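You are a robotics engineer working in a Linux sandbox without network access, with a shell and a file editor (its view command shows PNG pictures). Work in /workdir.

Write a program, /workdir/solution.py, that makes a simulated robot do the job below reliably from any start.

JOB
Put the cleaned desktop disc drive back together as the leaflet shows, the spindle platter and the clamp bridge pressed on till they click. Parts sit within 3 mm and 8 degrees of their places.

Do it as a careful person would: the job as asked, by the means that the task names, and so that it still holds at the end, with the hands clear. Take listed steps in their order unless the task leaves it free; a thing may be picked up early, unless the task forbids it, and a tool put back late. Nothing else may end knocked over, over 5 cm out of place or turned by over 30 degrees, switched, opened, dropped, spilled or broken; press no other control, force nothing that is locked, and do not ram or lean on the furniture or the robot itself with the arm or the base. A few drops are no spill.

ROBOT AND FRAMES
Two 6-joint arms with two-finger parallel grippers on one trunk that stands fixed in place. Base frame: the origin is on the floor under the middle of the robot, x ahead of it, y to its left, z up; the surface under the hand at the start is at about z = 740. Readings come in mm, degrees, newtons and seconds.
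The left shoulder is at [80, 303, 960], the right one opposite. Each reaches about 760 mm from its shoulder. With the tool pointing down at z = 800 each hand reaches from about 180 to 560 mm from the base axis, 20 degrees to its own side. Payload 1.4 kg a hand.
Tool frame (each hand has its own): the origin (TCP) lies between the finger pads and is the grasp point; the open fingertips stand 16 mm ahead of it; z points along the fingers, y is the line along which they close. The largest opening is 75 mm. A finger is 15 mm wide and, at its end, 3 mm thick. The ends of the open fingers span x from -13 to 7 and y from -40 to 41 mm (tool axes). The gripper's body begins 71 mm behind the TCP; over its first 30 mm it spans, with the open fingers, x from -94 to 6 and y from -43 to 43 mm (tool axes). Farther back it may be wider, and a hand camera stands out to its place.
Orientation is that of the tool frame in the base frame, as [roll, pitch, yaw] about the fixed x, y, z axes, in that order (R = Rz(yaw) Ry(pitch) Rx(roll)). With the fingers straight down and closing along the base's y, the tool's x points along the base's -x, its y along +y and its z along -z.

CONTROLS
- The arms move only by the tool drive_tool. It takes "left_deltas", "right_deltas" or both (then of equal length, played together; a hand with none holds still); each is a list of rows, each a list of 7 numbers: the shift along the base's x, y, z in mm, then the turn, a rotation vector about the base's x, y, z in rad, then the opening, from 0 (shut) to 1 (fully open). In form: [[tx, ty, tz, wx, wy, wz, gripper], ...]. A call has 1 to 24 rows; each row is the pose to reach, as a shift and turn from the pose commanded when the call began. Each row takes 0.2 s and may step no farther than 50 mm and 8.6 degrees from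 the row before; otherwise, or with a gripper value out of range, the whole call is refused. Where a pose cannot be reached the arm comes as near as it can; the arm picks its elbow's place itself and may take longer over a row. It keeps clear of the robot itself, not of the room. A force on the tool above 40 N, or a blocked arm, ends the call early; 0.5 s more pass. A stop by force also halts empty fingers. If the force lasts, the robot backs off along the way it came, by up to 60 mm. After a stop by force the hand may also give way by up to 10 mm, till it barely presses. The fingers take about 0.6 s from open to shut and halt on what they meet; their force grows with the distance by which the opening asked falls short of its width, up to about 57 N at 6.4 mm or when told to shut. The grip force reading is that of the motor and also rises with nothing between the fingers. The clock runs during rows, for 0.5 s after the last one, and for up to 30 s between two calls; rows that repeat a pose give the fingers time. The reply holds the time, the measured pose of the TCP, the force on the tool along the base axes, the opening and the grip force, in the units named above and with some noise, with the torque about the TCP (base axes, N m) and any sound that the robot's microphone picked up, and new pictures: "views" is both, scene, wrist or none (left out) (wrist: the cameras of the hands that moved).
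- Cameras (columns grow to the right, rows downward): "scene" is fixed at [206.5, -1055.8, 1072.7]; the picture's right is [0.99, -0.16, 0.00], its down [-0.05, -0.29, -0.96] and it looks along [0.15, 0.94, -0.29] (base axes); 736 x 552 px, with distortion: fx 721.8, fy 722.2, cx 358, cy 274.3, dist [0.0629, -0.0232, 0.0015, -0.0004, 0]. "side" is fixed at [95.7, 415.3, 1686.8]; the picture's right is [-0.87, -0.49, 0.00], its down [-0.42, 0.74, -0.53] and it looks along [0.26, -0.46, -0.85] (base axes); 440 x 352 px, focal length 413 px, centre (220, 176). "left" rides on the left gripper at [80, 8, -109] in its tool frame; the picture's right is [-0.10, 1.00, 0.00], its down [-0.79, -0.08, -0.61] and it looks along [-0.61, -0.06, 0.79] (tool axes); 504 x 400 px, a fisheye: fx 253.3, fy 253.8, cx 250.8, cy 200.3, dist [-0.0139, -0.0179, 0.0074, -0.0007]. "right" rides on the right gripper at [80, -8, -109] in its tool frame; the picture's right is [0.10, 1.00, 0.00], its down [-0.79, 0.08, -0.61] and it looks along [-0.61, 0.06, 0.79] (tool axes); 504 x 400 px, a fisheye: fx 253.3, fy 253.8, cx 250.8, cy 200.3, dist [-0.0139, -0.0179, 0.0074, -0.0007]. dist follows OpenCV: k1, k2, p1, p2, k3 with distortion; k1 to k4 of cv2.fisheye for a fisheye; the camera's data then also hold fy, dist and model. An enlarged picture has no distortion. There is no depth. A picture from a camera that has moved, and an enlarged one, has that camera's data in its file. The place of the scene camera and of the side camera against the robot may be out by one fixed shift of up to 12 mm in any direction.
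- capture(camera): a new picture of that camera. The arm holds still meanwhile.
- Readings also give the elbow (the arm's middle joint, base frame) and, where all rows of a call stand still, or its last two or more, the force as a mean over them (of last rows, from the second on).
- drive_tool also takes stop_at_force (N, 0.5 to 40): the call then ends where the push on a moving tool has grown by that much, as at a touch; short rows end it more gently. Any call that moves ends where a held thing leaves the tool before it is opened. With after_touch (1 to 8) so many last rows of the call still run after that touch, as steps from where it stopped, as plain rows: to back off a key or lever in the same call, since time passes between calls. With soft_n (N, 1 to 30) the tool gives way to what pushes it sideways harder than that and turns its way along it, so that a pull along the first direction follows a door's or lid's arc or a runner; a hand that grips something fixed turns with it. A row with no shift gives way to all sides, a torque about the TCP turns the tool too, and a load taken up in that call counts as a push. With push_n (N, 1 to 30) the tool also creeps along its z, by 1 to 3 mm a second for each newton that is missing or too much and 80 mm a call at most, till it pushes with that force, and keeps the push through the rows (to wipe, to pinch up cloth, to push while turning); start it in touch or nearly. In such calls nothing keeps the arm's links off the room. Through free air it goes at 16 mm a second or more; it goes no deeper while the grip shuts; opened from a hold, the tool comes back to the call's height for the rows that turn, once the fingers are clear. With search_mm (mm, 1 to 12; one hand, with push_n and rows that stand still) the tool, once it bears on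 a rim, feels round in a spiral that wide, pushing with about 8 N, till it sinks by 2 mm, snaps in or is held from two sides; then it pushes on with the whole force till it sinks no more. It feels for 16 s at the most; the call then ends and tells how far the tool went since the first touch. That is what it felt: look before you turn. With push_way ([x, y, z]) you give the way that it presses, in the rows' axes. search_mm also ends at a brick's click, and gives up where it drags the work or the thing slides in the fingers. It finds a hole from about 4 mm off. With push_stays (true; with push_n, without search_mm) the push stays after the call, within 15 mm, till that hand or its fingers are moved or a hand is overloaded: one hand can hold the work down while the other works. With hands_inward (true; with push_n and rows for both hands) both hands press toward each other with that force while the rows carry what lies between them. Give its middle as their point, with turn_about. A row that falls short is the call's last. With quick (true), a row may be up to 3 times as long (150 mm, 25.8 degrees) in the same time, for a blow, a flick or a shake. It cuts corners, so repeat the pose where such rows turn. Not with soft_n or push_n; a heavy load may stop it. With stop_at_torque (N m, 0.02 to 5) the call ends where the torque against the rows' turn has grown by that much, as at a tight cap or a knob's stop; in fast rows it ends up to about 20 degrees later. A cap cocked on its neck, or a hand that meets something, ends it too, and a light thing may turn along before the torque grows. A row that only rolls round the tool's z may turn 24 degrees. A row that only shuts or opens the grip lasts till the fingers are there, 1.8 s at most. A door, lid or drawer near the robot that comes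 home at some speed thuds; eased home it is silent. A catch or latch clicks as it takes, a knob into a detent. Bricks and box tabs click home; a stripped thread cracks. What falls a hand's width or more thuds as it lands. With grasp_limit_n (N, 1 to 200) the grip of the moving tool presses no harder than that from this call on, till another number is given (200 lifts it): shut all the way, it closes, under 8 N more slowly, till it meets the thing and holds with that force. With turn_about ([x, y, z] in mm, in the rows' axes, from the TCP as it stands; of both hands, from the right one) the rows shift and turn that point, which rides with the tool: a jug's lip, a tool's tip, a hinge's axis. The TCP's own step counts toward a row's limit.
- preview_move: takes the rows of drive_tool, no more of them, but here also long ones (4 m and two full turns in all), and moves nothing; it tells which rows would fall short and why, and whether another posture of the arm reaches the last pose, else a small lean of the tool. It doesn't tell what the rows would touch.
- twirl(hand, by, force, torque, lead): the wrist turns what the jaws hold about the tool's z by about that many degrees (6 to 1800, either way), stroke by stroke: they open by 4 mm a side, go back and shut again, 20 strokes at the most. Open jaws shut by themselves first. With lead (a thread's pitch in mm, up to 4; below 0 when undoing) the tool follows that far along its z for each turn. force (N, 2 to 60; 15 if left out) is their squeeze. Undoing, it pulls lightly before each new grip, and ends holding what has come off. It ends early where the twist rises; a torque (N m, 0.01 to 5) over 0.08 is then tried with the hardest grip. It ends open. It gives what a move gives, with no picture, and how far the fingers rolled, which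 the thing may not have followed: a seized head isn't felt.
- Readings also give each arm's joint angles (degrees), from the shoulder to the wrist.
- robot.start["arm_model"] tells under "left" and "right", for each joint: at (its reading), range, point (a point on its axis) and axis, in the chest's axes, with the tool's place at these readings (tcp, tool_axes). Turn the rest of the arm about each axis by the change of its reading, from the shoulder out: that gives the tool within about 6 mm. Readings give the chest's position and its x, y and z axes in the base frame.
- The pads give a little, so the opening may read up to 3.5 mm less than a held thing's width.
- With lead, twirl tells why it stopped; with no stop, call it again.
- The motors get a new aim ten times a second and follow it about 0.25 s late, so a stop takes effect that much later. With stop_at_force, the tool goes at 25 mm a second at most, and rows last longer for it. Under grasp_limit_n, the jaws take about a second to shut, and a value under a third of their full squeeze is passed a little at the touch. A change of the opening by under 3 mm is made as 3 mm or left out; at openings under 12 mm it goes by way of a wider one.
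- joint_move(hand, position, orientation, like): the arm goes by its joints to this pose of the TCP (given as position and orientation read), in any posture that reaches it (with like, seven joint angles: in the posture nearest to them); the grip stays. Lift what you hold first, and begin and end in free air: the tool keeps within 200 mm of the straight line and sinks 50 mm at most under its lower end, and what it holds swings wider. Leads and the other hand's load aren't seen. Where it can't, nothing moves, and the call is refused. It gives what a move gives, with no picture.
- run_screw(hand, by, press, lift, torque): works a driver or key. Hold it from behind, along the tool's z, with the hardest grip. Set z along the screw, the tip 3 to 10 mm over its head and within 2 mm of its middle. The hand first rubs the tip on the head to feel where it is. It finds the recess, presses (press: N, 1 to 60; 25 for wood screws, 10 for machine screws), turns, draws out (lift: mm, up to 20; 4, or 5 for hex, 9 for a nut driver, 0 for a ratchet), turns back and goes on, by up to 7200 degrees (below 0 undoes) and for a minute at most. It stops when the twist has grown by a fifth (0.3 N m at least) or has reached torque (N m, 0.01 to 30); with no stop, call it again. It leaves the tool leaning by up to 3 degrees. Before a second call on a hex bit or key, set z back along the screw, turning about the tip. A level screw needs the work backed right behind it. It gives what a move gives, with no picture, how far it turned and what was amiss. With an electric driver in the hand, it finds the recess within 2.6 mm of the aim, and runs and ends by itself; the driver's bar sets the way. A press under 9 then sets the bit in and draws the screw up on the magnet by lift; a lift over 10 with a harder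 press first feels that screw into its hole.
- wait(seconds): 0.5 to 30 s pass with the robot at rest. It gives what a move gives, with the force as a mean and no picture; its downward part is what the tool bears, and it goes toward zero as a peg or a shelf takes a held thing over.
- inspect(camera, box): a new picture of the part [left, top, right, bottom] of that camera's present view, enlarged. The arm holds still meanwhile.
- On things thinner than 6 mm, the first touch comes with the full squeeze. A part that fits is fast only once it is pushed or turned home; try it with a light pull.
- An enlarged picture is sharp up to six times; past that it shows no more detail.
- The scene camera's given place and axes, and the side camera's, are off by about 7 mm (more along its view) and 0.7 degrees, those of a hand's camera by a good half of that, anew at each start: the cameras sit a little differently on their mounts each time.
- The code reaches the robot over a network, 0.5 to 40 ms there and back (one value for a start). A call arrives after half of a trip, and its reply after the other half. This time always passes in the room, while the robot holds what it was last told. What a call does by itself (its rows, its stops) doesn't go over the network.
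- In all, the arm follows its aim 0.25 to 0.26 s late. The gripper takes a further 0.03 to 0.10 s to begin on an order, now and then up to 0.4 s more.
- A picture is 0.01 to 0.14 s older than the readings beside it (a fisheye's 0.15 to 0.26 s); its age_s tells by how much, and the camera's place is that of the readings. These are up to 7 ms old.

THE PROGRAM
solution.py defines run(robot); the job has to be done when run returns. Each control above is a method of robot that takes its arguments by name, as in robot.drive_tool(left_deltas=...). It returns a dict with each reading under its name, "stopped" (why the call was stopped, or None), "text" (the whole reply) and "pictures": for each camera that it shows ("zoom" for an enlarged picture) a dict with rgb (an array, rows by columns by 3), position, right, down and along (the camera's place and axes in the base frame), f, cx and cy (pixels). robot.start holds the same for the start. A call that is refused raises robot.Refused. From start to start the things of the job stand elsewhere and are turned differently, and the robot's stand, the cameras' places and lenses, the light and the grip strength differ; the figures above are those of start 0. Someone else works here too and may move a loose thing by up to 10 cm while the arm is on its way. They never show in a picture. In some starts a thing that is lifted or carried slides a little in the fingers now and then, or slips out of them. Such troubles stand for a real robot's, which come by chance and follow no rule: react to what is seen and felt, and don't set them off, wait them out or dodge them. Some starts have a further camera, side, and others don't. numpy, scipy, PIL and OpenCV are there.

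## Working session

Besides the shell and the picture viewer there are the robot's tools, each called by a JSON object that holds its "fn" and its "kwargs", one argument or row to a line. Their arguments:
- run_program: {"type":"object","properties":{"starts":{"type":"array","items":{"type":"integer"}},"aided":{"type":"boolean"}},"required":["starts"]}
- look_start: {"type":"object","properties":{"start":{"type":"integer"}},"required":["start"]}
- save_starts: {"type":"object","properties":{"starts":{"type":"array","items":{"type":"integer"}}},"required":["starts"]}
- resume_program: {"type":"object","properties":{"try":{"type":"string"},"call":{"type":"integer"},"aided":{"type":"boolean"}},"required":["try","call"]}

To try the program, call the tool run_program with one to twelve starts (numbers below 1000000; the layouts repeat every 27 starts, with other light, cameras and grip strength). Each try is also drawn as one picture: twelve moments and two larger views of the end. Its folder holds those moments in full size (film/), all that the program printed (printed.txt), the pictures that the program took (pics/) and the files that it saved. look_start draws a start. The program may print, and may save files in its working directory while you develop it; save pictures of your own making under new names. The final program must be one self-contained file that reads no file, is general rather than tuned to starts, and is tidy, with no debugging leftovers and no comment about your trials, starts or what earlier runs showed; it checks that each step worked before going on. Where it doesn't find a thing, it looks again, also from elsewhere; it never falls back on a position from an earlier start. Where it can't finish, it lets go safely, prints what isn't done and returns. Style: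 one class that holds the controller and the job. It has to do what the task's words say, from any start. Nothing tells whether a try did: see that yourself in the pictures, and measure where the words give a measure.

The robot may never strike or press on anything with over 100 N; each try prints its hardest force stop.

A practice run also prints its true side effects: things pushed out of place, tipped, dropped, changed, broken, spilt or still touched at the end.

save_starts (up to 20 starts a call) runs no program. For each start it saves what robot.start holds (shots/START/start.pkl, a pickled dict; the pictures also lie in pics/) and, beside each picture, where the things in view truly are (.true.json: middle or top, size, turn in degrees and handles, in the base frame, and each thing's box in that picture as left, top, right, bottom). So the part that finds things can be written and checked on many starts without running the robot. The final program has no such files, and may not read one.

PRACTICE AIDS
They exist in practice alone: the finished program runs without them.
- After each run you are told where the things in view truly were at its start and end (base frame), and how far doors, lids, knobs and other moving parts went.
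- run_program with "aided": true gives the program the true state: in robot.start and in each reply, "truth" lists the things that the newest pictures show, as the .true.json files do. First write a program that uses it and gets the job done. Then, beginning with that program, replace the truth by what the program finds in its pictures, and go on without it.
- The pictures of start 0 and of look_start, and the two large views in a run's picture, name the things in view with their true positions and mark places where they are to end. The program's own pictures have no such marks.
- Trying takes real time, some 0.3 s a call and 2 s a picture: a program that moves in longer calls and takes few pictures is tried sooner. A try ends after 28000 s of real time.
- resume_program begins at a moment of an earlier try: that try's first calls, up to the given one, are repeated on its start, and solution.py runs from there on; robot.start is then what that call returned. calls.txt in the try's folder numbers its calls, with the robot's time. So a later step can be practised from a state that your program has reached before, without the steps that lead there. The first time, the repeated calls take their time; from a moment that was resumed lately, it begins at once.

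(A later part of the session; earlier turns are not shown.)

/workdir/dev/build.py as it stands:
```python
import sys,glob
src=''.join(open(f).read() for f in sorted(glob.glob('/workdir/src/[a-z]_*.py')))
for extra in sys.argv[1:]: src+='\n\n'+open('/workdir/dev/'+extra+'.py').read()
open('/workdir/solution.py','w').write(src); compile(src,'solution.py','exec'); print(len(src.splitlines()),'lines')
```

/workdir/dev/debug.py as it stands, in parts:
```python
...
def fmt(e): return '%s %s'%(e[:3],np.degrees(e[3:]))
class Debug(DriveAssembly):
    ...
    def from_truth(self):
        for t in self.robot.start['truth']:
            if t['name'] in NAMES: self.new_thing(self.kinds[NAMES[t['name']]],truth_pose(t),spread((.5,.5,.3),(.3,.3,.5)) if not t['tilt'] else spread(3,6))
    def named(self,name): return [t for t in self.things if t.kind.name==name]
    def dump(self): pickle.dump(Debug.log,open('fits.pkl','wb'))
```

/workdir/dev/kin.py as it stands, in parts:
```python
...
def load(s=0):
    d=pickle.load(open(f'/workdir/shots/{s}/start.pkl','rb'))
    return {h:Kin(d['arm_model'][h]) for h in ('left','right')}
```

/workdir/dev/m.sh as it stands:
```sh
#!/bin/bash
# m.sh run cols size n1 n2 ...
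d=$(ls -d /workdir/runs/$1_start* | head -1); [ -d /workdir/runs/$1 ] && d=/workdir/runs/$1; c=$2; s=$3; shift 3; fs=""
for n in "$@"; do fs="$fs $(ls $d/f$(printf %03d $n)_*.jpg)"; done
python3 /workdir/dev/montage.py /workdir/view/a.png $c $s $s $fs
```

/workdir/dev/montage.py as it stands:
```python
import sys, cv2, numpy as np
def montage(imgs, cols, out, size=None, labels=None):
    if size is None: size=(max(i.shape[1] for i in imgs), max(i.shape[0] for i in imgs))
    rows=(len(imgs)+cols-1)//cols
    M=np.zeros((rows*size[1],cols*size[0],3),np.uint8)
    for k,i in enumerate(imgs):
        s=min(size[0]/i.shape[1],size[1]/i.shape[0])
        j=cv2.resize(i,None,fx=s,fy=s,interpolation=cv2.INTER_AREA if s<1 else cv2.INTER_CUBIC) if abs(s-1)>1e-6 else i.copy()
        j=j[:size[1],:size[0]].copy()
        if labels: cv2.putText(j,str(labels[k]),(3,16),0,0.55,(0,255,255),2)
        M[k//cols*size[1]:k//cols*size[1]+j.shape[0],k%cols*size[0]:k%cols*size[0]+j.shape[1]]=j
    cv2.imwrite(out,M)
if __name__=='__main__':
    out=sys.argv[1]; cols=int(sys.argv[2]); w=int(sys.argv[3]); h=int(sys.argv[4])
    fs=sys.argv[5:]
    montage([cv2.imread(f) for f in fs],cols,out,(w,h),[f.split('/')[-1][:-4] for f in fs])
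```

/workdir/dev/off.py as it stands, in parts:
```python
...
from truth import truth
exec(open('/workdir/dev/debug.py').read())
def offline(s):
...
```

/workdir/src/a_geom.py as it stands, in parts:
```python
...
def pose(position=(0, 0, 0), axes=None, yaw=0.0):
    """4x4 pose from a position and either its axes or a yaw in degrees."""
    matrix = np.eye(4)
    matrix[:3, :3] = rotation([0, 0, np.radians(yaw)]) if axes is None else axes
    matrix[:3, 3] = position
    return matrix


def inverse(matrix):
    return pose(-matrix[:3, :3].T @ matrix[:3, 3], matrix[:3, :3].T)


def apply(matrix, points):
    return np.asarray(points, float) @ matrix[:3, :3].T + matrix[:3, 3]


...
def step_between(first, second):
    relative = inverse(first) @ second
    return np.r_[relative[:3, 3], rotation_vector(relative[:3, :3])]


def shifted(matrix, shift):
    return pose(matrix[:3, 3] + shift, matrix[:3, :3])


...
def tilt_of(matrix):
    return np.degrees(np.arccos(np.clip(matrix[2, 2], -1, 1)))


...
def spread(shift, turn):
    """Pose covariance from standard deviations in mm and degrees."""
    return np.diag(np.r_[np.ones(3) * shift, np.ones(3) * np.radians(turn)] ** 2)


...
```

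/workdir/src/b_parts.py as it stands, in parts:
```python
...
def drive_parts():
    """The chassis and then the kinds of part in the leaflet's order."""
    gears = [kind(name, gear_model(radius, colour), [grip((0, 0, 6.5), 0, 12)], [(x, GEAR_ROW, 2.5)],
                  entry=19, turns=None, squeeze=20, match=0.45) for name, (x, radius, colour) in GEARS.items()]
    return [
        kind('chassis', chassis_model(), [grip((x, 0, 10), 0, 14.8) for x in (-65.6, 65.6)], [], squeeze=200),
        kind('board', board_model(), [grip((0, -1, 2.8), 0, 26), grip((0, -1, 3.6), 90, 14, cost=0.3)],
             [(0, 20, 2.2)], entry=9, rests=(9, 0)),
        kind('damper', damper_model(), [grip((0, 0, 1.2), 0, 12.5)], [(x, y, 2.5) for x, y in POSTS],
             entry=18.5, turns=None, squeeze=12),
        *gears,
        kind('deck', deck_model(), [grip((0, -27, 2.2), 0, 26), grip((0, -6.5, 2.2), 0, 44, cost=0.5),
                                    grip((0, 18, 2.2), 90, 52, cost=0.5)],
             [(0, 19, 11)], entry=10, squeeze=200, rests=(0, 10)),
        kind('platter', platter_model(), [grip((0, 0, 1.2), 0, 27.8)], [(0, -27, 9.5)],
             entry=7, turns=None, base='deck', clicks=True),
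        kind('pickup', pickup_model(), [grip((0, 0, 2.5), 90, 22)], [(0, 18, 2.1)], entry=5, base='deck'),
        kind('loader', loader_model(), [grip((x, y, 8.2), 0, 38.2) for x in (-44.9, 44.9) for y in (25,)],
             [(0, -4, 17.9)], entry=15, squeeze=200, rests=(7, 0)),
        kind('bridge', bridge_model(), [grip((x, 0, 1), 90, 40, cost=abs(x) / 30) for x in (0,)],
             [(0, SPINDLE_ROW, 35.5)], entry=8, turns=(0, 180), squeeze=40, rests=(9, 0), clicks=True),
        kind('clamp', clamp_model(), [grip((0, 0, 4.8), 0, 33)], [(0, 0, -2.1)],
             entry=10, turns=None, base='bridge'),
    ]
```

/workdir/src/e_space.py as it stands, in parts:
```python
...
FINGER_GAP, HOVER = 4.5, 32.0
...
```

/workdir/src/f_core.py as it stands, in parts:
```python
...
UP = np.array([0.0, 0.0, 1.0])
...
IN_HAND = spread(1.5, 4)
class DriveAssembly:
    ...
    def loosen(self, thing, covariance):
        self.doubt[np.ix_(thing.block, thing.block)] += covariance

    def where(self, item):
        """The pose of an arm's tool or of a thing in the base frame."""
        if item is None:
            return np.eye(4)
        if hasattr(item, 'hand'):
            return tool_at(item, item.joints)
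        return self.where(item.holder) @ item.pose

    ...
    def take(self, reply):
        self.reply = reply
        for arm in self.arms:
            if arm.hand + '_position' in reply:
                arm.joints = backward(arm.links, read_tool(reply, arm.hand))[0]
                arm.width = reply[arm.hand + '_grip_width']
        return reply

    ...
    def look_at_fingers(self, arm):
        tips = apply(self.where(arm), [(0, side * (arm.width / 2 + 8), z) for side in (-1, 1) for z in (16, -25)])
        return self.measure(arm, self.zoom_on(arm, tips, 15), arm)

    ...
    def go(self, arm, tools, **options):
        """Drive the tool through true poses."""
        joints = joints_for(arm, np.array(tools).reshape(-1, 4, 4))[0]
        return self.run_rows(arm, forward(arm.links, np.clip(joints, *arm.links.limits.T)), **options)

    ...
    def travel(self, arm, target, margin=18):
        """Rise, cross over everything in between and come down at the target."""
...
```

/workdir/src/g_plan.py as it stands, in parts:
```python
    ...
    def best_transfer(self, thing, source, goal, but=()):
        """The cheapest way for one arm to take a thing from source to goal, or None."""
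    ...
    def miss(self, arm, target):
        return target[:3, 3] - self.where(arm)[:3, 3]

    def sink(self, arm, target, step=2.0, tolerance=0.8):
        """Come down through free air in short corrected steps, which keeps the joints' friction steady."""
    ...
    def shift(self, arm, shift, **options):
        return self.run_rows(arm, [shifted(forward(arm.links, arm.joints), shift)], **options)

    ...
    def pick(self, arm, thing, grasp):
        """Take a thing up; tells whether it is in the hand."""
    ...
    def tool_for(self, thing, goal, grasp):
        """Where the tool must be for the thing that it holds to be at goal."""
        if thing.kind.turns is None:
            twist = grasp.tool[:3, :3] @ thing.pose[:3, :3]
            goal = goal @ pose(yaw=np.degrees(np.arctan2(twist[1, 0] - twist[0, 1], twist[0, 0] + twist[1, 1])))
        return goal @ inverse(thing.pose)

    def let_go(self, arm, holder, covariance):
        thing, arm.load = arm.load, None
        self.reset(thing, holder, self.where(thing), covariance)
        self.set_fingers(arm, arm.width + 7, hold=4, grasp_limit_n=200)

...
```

View /workdir/view/a.png

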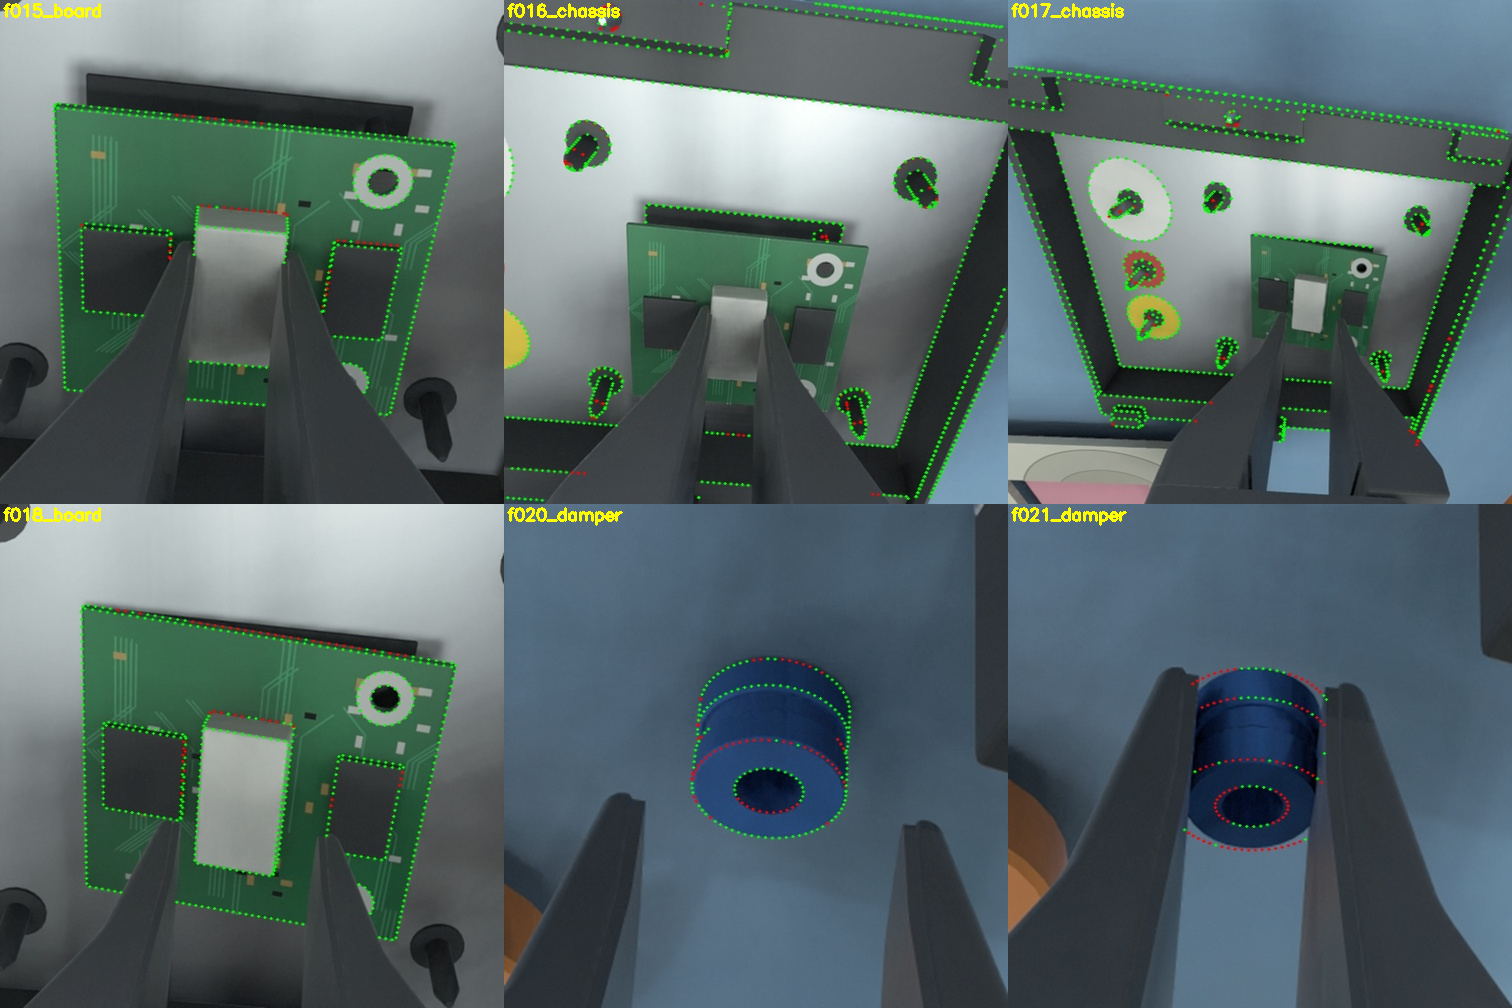

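```bash
cd /workdir; python3 - <<'E'
s=open('src/b_parts.py').read()
s=s.replace("entry=18.5, turns=None, squeeze=12","entry=18.5, turns=None, squeeze=3, match=0.55")
open('src/b_parts.py','w').write(s)
s=open('dev/debug.py').read()
s+='''
class Timed:
    def __init__(s,r): s.r=r; s.start=r.start; s.Refused=r.Refused; s.T={}
    def __getattr__(s,n):
        def f(**k):
            t=time.time(); o=getattr(s.r,n)(**k); e=s.T.setdefault(n,[0,0,0]); e[0]+=1; e[1]+=time.time()-t; e[2]+=len(k.get('left_deltas',k.get('right_deltas',[]))); return o
        return f
'''
open('dev/debug.py','w').write(s)
E
cat > dev/x4.py <<'E'
def run(robot):
    robot=Timed(robot); j=Debug(robot); j.from_truth(); ch=j.named('chassis')[0]; Debug.verbose=False
    arm=j.arms[1]; j.look_at_fingers(arm); j.look(arm,j.named('deck')[0]); j.look(arm,ch); rng=np.random.default_rng(1)
    try:
      for name in ('board','damper','yellow gear'):
        kind=j.kinds[name]; th=min(j.named(name),key=lambda t:np.linalg.norm(t.pose[:2,3]-[350,-300])); seat=kind.seats[0]
        j.arms=j.arms[::-1][:1] if False else j.arms
        p=j.best_transfer(th,th.pose,j.where(ch)@seat); arm=p.arm
        ok=j.pick(arm,th,p.take); print(name,'pick',ok,arm.hand,arm.width,j.reply[arm.hand+'_grasp_force'],fmt(step_between(inverse(p.take.tool),th.pose)))
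        if not ok: return
        def target(h): return shifted(j.tool_for(th,j.where(ch)@seat,p.give),UP*h)
        def look(): j.look(arm,ch,apply(j.where(ch)@seat,[(x,y,5) for x in (-50,50) for y in (-50,50)]))
        j.travel(arm,target(kind.entry+12)); j.look(arm,th); look()
        for off in (0.7,1.2,1.6,2.0,2.5,0):
            a=rng.uniform(0,6.3); o=off*np.array([np.cos(a),np.sin(a),0])
            j.loosen(th,IN_HAND); j.look(arm,th)
            j.sink(arm,shifted(target(kind.entry+2),o),tolerance=.6)
            for n in range(4):
                look(); m=j.miss(arm,shifted(target(kind.entry+2),o))
                if np.hypot(*m[:2])<.5: break
                j.sink(arm,shifted(target(kind.entry+2),o),tolerance=.4)
            s='off %s looks %d:'%(-j.miss(arm,target(0)),n+1); tot=0
            for k in range(14):
                j.shift(arm,-UP*2,hold=2,pace=1.1); tot+=2; m=-j.miss(arm,target(0)); F=j.reply[arm.hand+'_wrist_force']; s+=' %.1f/%.1f'%(m[2],F[2])
                if F[2]>7 or (m[2]<kind.entry-7 and off): break
            look(); print(s,-j.miss(arm,target(0)),F)
            if off: j.shift(arm,UP*(tot+8),pace=6)
        j.let_go(arm,ch,spread(2,3)); j.go(arm,[shifted(j.where(arm),UP*HOVER)],pace=10)
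        j.look(arm,ch); j.look(arm,th); print('  seated',th.pose[:3,3],tilt_of(th.pose))
    finally: j.dump(); print(robot.T,time.time()-Debug.t0)
E
python3 dev/build.py debug x4
```

```text
1191 lines
```

{"fn": "run_program", "kwargs": {
  "starts": [21],
  "aided": true
}}

```text
start 21: the program ran to its end; ended at 542 s after 552 calls; force stops 0; side effects: dd medium is still touched; picture: runs/013_start21/film.png
truly, at the start (base frame, mm): drive chassis middle [454.0, -10.0, 762.0], turned 94.0 degrees; controller board middle [550.0, -380.0, 753.0], turned -126.0 degrees; rubber damper middle [464.0, -364.0, 744.0], turned 13.0 degrees; rubber damper middle [313.0, -369.0, 744.0], turned 78.0 degrees; rubber damper middle [573.0, -79.0, 744.0], turned -46.0 degrees; rubber damper middle [618.0, -262.0, 744.0], turned -11.0 degrees; motor deck middle [416.0, -259.0, 754.0], turned -36.0 degrees; laser pickup middle [467.0, -439.0, 745.0], turned -93.0 degrees; large gear middle [549.0, -157.0, 747.0], turned 77.0 degrees; small gear middle [560.0, -480.0, 747.0], turned 136.0 degrees; medium gear middle [314.0, -46.0, 747.0], turned 176.0 degrees; disc loader middle [546.0, 171.0, 756.0], turned -83.0 degrees; clamp disc middle [619.0, -100.0, 746.0], turned -21.0 degrees; spindle platter middle [409.0, -450.0, 745.0], turned 133.0 degrees; clamp bridge middle [471.0, 293.0, 753.0], turned -7.0 degrees; antistatic pad middle [471.0, 293.0, 744.0], turned -97.0 degrees
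truly, at the end (base frame, mm): drive chassis middle [454.0, -11.0, 762.0], turned 94.0 degrees; controller board middle [436.0, -10.0, 752.0], turned 94.0 degrees; rubber damper middle [464.0, -364.0, 744.0], turned 13.0 degrees; rubber damper middle [395.0, -53.0, 748.0], turned 140.0 degrees; rubber damper middle [573.0, -79.0, 744.0], turned -46.0 degrees; rubber damper middle [618.0, -262.0, 744.0], turned -11.0 degrees; motor deck middle [416.0, -259.0, 754.0], turned -36.0 degrees; laser pickup middle [467.0, -439.0, 745.0], turned -93.0 degrees; large gear middle [549.0, -157.0, 747.0], turned 77.0 degrees; small gear middle [560.0, -480.0, 747.0], turned 136.0 degrees; medium gear middle [311.0, -47.0, 768.0], turned 176.0 degrees; disc loader middle [546.0, 171.0, 756.0], turned -83.0 degrees; clamp disc middle [619.0, -100.0, 746.0], turned -21.0 degrees; spindle platter middle [409.0, -450.0, 745.0], turned 133.0 degrees; clamp bridge middle [471.0, 293.0, 753.0], turned -7.0 degrees; antistatic pad middle [471.0, 293.0, 744.0], turned -97.0 degrees
board pick True right 13.1 27.9 [ 0.9 -0.2 -0.3] [-0.9 -0.1  0.1]
off [-0.9 -0.   9.9] looks 4: 9.5/0.1 7.8/0.7 6.9/0.3 5.0/0.1 3.2/-0.2 1.3/0.6 [-0.   0.4  1.7] [-0.4, -0.6, 0.6]
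off [ 0.8  0.2 11.1] looks 4: 10.6/0.3 9.8/0.2 9.3/0.7 7.8/1.7 7.7/2.3 7.6/2.8 7.4/3.3 7.3/3.2 7.1/5.2 7.0/4.5 6.5/4.4 6.3/5.1 6.2/5.8 6.1/6.1 [2.9 1.6 7.5] [-0.7, -0.3, 6.1]
off [ 1.1  0.9 10.5] looks 4: 9.5/0.1 8.1/-0.4 7.7/2.0 7.5/1.9 7.4/2.8 7.2/4.0 6.3/3.6 6.5/3.8 6.4/5.7 6.3/6.9 6.1/5.6 6.0/6.5 5.9/8.6 [0.7 2.6 7.6] [0.8, 0.2, 8.6]
off [ 2.  -0.8 11. ] looks 4: 10.7/-0.6 10.6/-0.1 9.9/0.8 8.4/-0.6 7.6/0.6 7.5/1.5 7.3/1.5 7.2/2.7 7.1/3.1 7.0/3.3 6.9/4.8 6.7/5.3 6.6/5.3 6.1/5.8 [3.3 0.1 7.6] [-0.4, 1.3, 5.8]
off [-1.1  1.8 11.2] looks 4: 11.2/-1.0 10.8/0.5 9.3/0.6 7.9/1.0 7.8/1.9 7.6/2.0 7.5/2.8 7.3/3.1 7.2/4.3 7.0/5.2 6.9/5.5 6.7/5.8 6.4/6.3 6.3/7.1 [0.8 3.6 8. ] [-1.1, 0.2, 7.1]
off [ 0.2 -0.1 11.1] looks 4: 11.2/-0.3 10.1/1.1 9.6/0.8 8.4/0.7 7.9/1.4 7.7/2.5 7.6/2.9 7.5/3.2 7.2/4.2 7.1/4.9 6.9/4.8 6.8/4.7 6.7/6.5 6.5/6.8 [1.9 2.2 8.1] [-0.3, 0.4, 6.8]
  seated [ 1.4 18.2  7.2] 8.996772390121476
damper pick True right 11.7 3.8 [-0.3 -0.7  1. ] [0.1 1.6 1.4]
off [ 0.2 -0.7 20. ] looks 1: 19.9/-0.6 18.0/0.2 17.8/0.6 17.5/0.1 14.3/1.0 10.8/0.5 [-1.  -1.  10.9] [-0.2, -1.2, 0.5]
off [-0.8  0.7 20.5] looks 4: 20.1/4.3 20.0/3.1 19.8/3.4 14.4/0.5 10.8/0.3 [-1.8 -1.7 10.7] [-0.4, 0.1, 0.3]
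off [-1.1 -0.5 20.6] looks 4: 20.3/-0.1 19.7/0.8 19.1/0.9 17.5/0.6 12.7/1.3 12.4/0.6 10.9/-0.2 [-1.4 -1.6 10.7] [0.4, -0.3, -0.2]
off [ 1.2  0.  18.9] looks 4: 18.5/1.0 18.1/0.4 17.3/1.0 16.2/0.3 15.7/0.2 14.2/1.6 13.9/1.8 13.7/2.7 13.3/3.0 13.0/4.2 12.8/3.7 12.6/4.5 12.3/5.4 12.2/5.7 [-0.1 -0.9 12.7] [-0.9, -0.7, 5.7]
off [ 0.2 -2.2 20. ] looks 4: 18.2/0.7 16.3/2.1 16.0/0.5 15.2/-0.3 13.3/0.9 13.0/1.7 12.7/1.8 12.5/2.0 12.3/3.4 12.3/4.0 12.0/4.6 11.8/4.6 11.2/6.3 [-0.3 -1.1 12.6] [-0.2, -0.2, 6.3]
off [ 0.1 -0.2 18.8] looks 2: 18.5/0.2 17.8/-0.1 17.5/-0.2 16.2/0.3 15.1/-0.2 13.2/1.7 12.9/1.3 12.7/1.3 12.5/2.1 12.2/3.1 12.1/3.2 11.9/5.0 11.7/4.5 11.4/5.5 [-0.5 -1.  12.4] [-0.7, -0.8, 5.5]
  seated [-40.9  64.6  10.4] 0.6370024861332885
yellow gear pick False right 12.1 19.5 [-1.2 -1.1  2.3] [-0.4  0.1  0.4]
{'inspect': [87, 68.48157334327698, 0], 'drive_tool': [465, 530.6349446773529, 1449]} 610.3903450965881
```

```bash
cd /workdir; ls runs/013_start21/*.jpg | sed 's/.*\/f//; s/.jpg//' | tr '\n' ' '; python3 - <<'E'
import pickle,numpy as np
L=pickle.load(open('/workdir/runs/013_start21/fits.pkl','rb'))
print(' '.join('%d:%.2f'%(l['n'],l['match']) for l in L if l['name']!='chassis'))
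E
dev/m.sh 013 3 504 16 17 20 45 46 85
```

```text
001_fingers 002_deck 003_chassis 004_board 005_board 006_board 007_board 008_chassis 009_board 010_chassis 011_chassis 012_chassis 013_chassis 014_chassis 015_board 016_chassis 017_chassis 018_chassis 019_chassis 020_chassis 021_board 022_chassis 023_chassis 024_chassis 025_chassis 026_chassis 027_board 028_chassis 029_chassis 030_chassis 031_chassis 032_chassis 033_board 034_chassis 035_chassis 036_chassis 037_chassis 038_chassis 039_board 040_chassis 041_chassis 042_chassis 043_chassis 044_chassis 045_chassis 046_board 047_damper 048_damper 049_damper 050_damper 051_chassis 052_damper 053_chassis 054_chassis 055_damper 056_chassis 057_chassis 058_chassis 059_chassis 060_chassis 061_damper 062_chassis 063_chassis 064_chassis 065_chassis 066_chassis 067_damper 068_chassis 069_chassis 070_chassis 071_chassis 072_chassis 073_damper 074_chassis 075_chassis 076_chassis 077_chassis 078_chassis 079_damper 080_chassis 081_chassis 082_chassis 083_chassis 084_damper 085_yellowgear 086_yellowgear 087_yellowgear 1:0.99 2:0.93 4:1.00 5:0.99 6:0.99 7:0.99 9:0.99 15:0.98 21:0.98 27:0.98 33:0.99 39:0.99 46:0.98 47:0.93 48:0.93 49:0.69 50:0.67 52:0.63 55:0.90 61:0.87 67:0.90 73:0.45 79:0.45 84:0.96 85:0.56 86:0.49 87:0.45
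```

View /workdir/view/a.png

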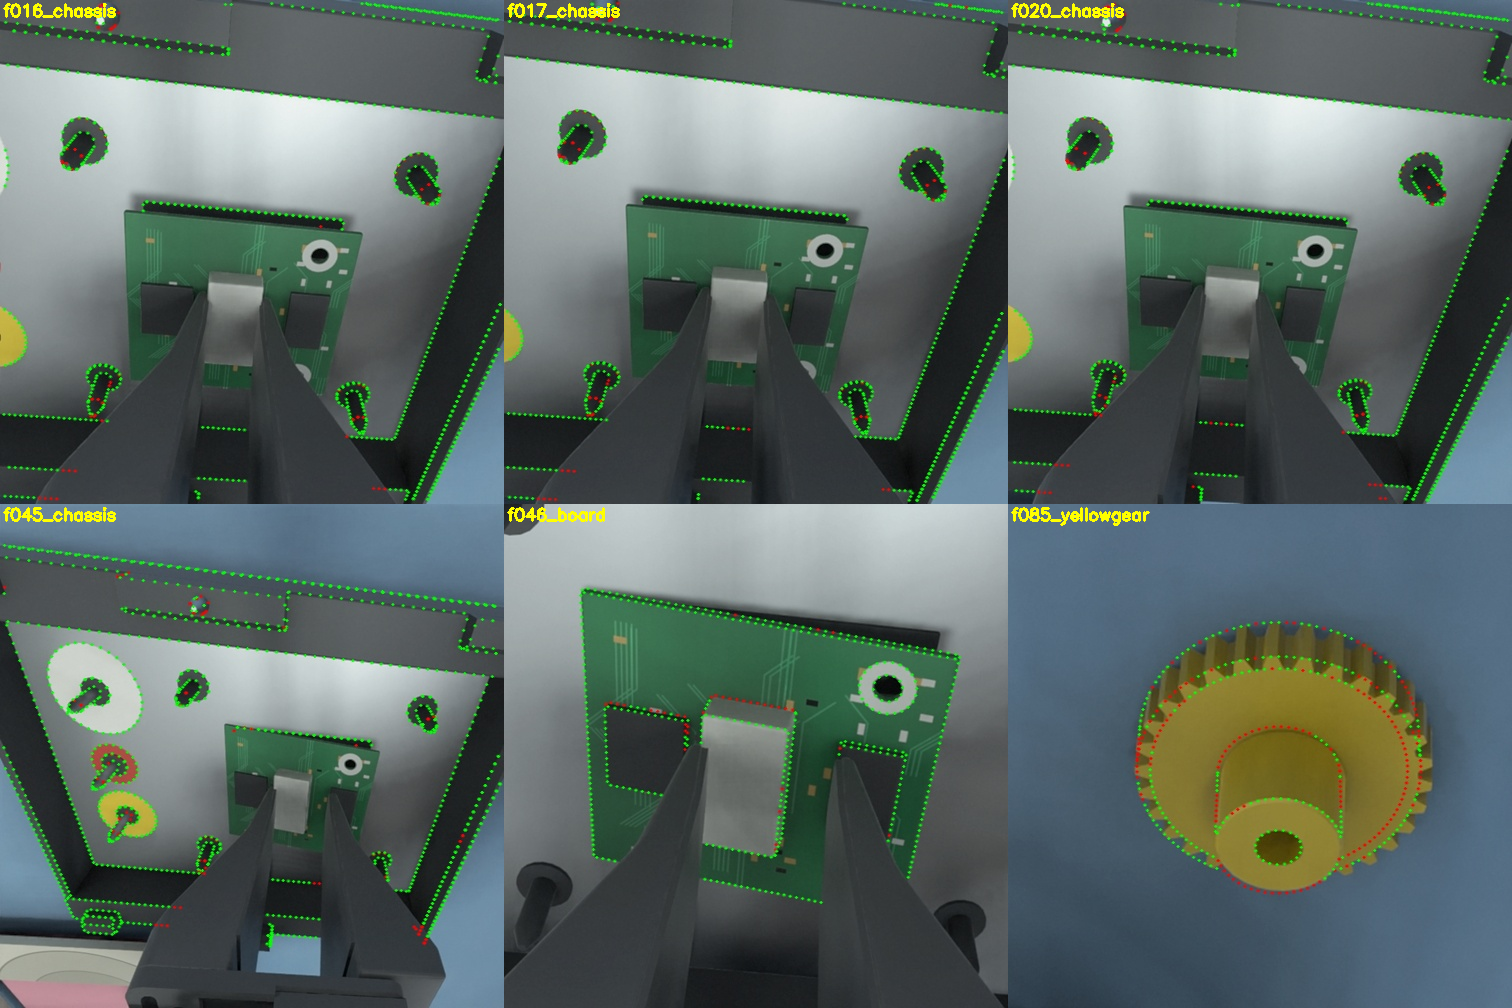

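```bash
cd /workdir; wc -l src/*.py dev/*.py
```

```text
   202 src/a_geom.py
   161 src/b_parts.py
   191 src/c_fit.py
   132 src/d_arm.py
    89 src/e_space.py
   219 src/f_core.py
   131 src/g_plan.py
    15 dev/arm1.py
    39 dev/arm2.py
    46 dev/base.py
     4 dev/build.py
    40 dev/calib.py
    28 dev/camerr.py
    32 dev/debug.py
     5 dev/env.py
    12 dev/fr.py
    11 dev/h1.py
    13 dev/h2.py
    43 dev/h3.py
    32 dev/kin.py
     9 dev/models0.py
    16 dev/montage.py
     6 dev/off.py
     8 dev/p1.py
    65 dev/pmodels.py
    11 dev/t1.py
    14 dev/t2.py
     9 dev/t3.py
    10 dev/t4.py
    10 dev/t5.py
    41 dev/tri.py
     7 dev/truth.py
    32 dev/vis.py
    31 dev/x1.py
    16 dev/x2.py
    50 dev/x3.py
    30 dev/x4.py
  1810 total
```

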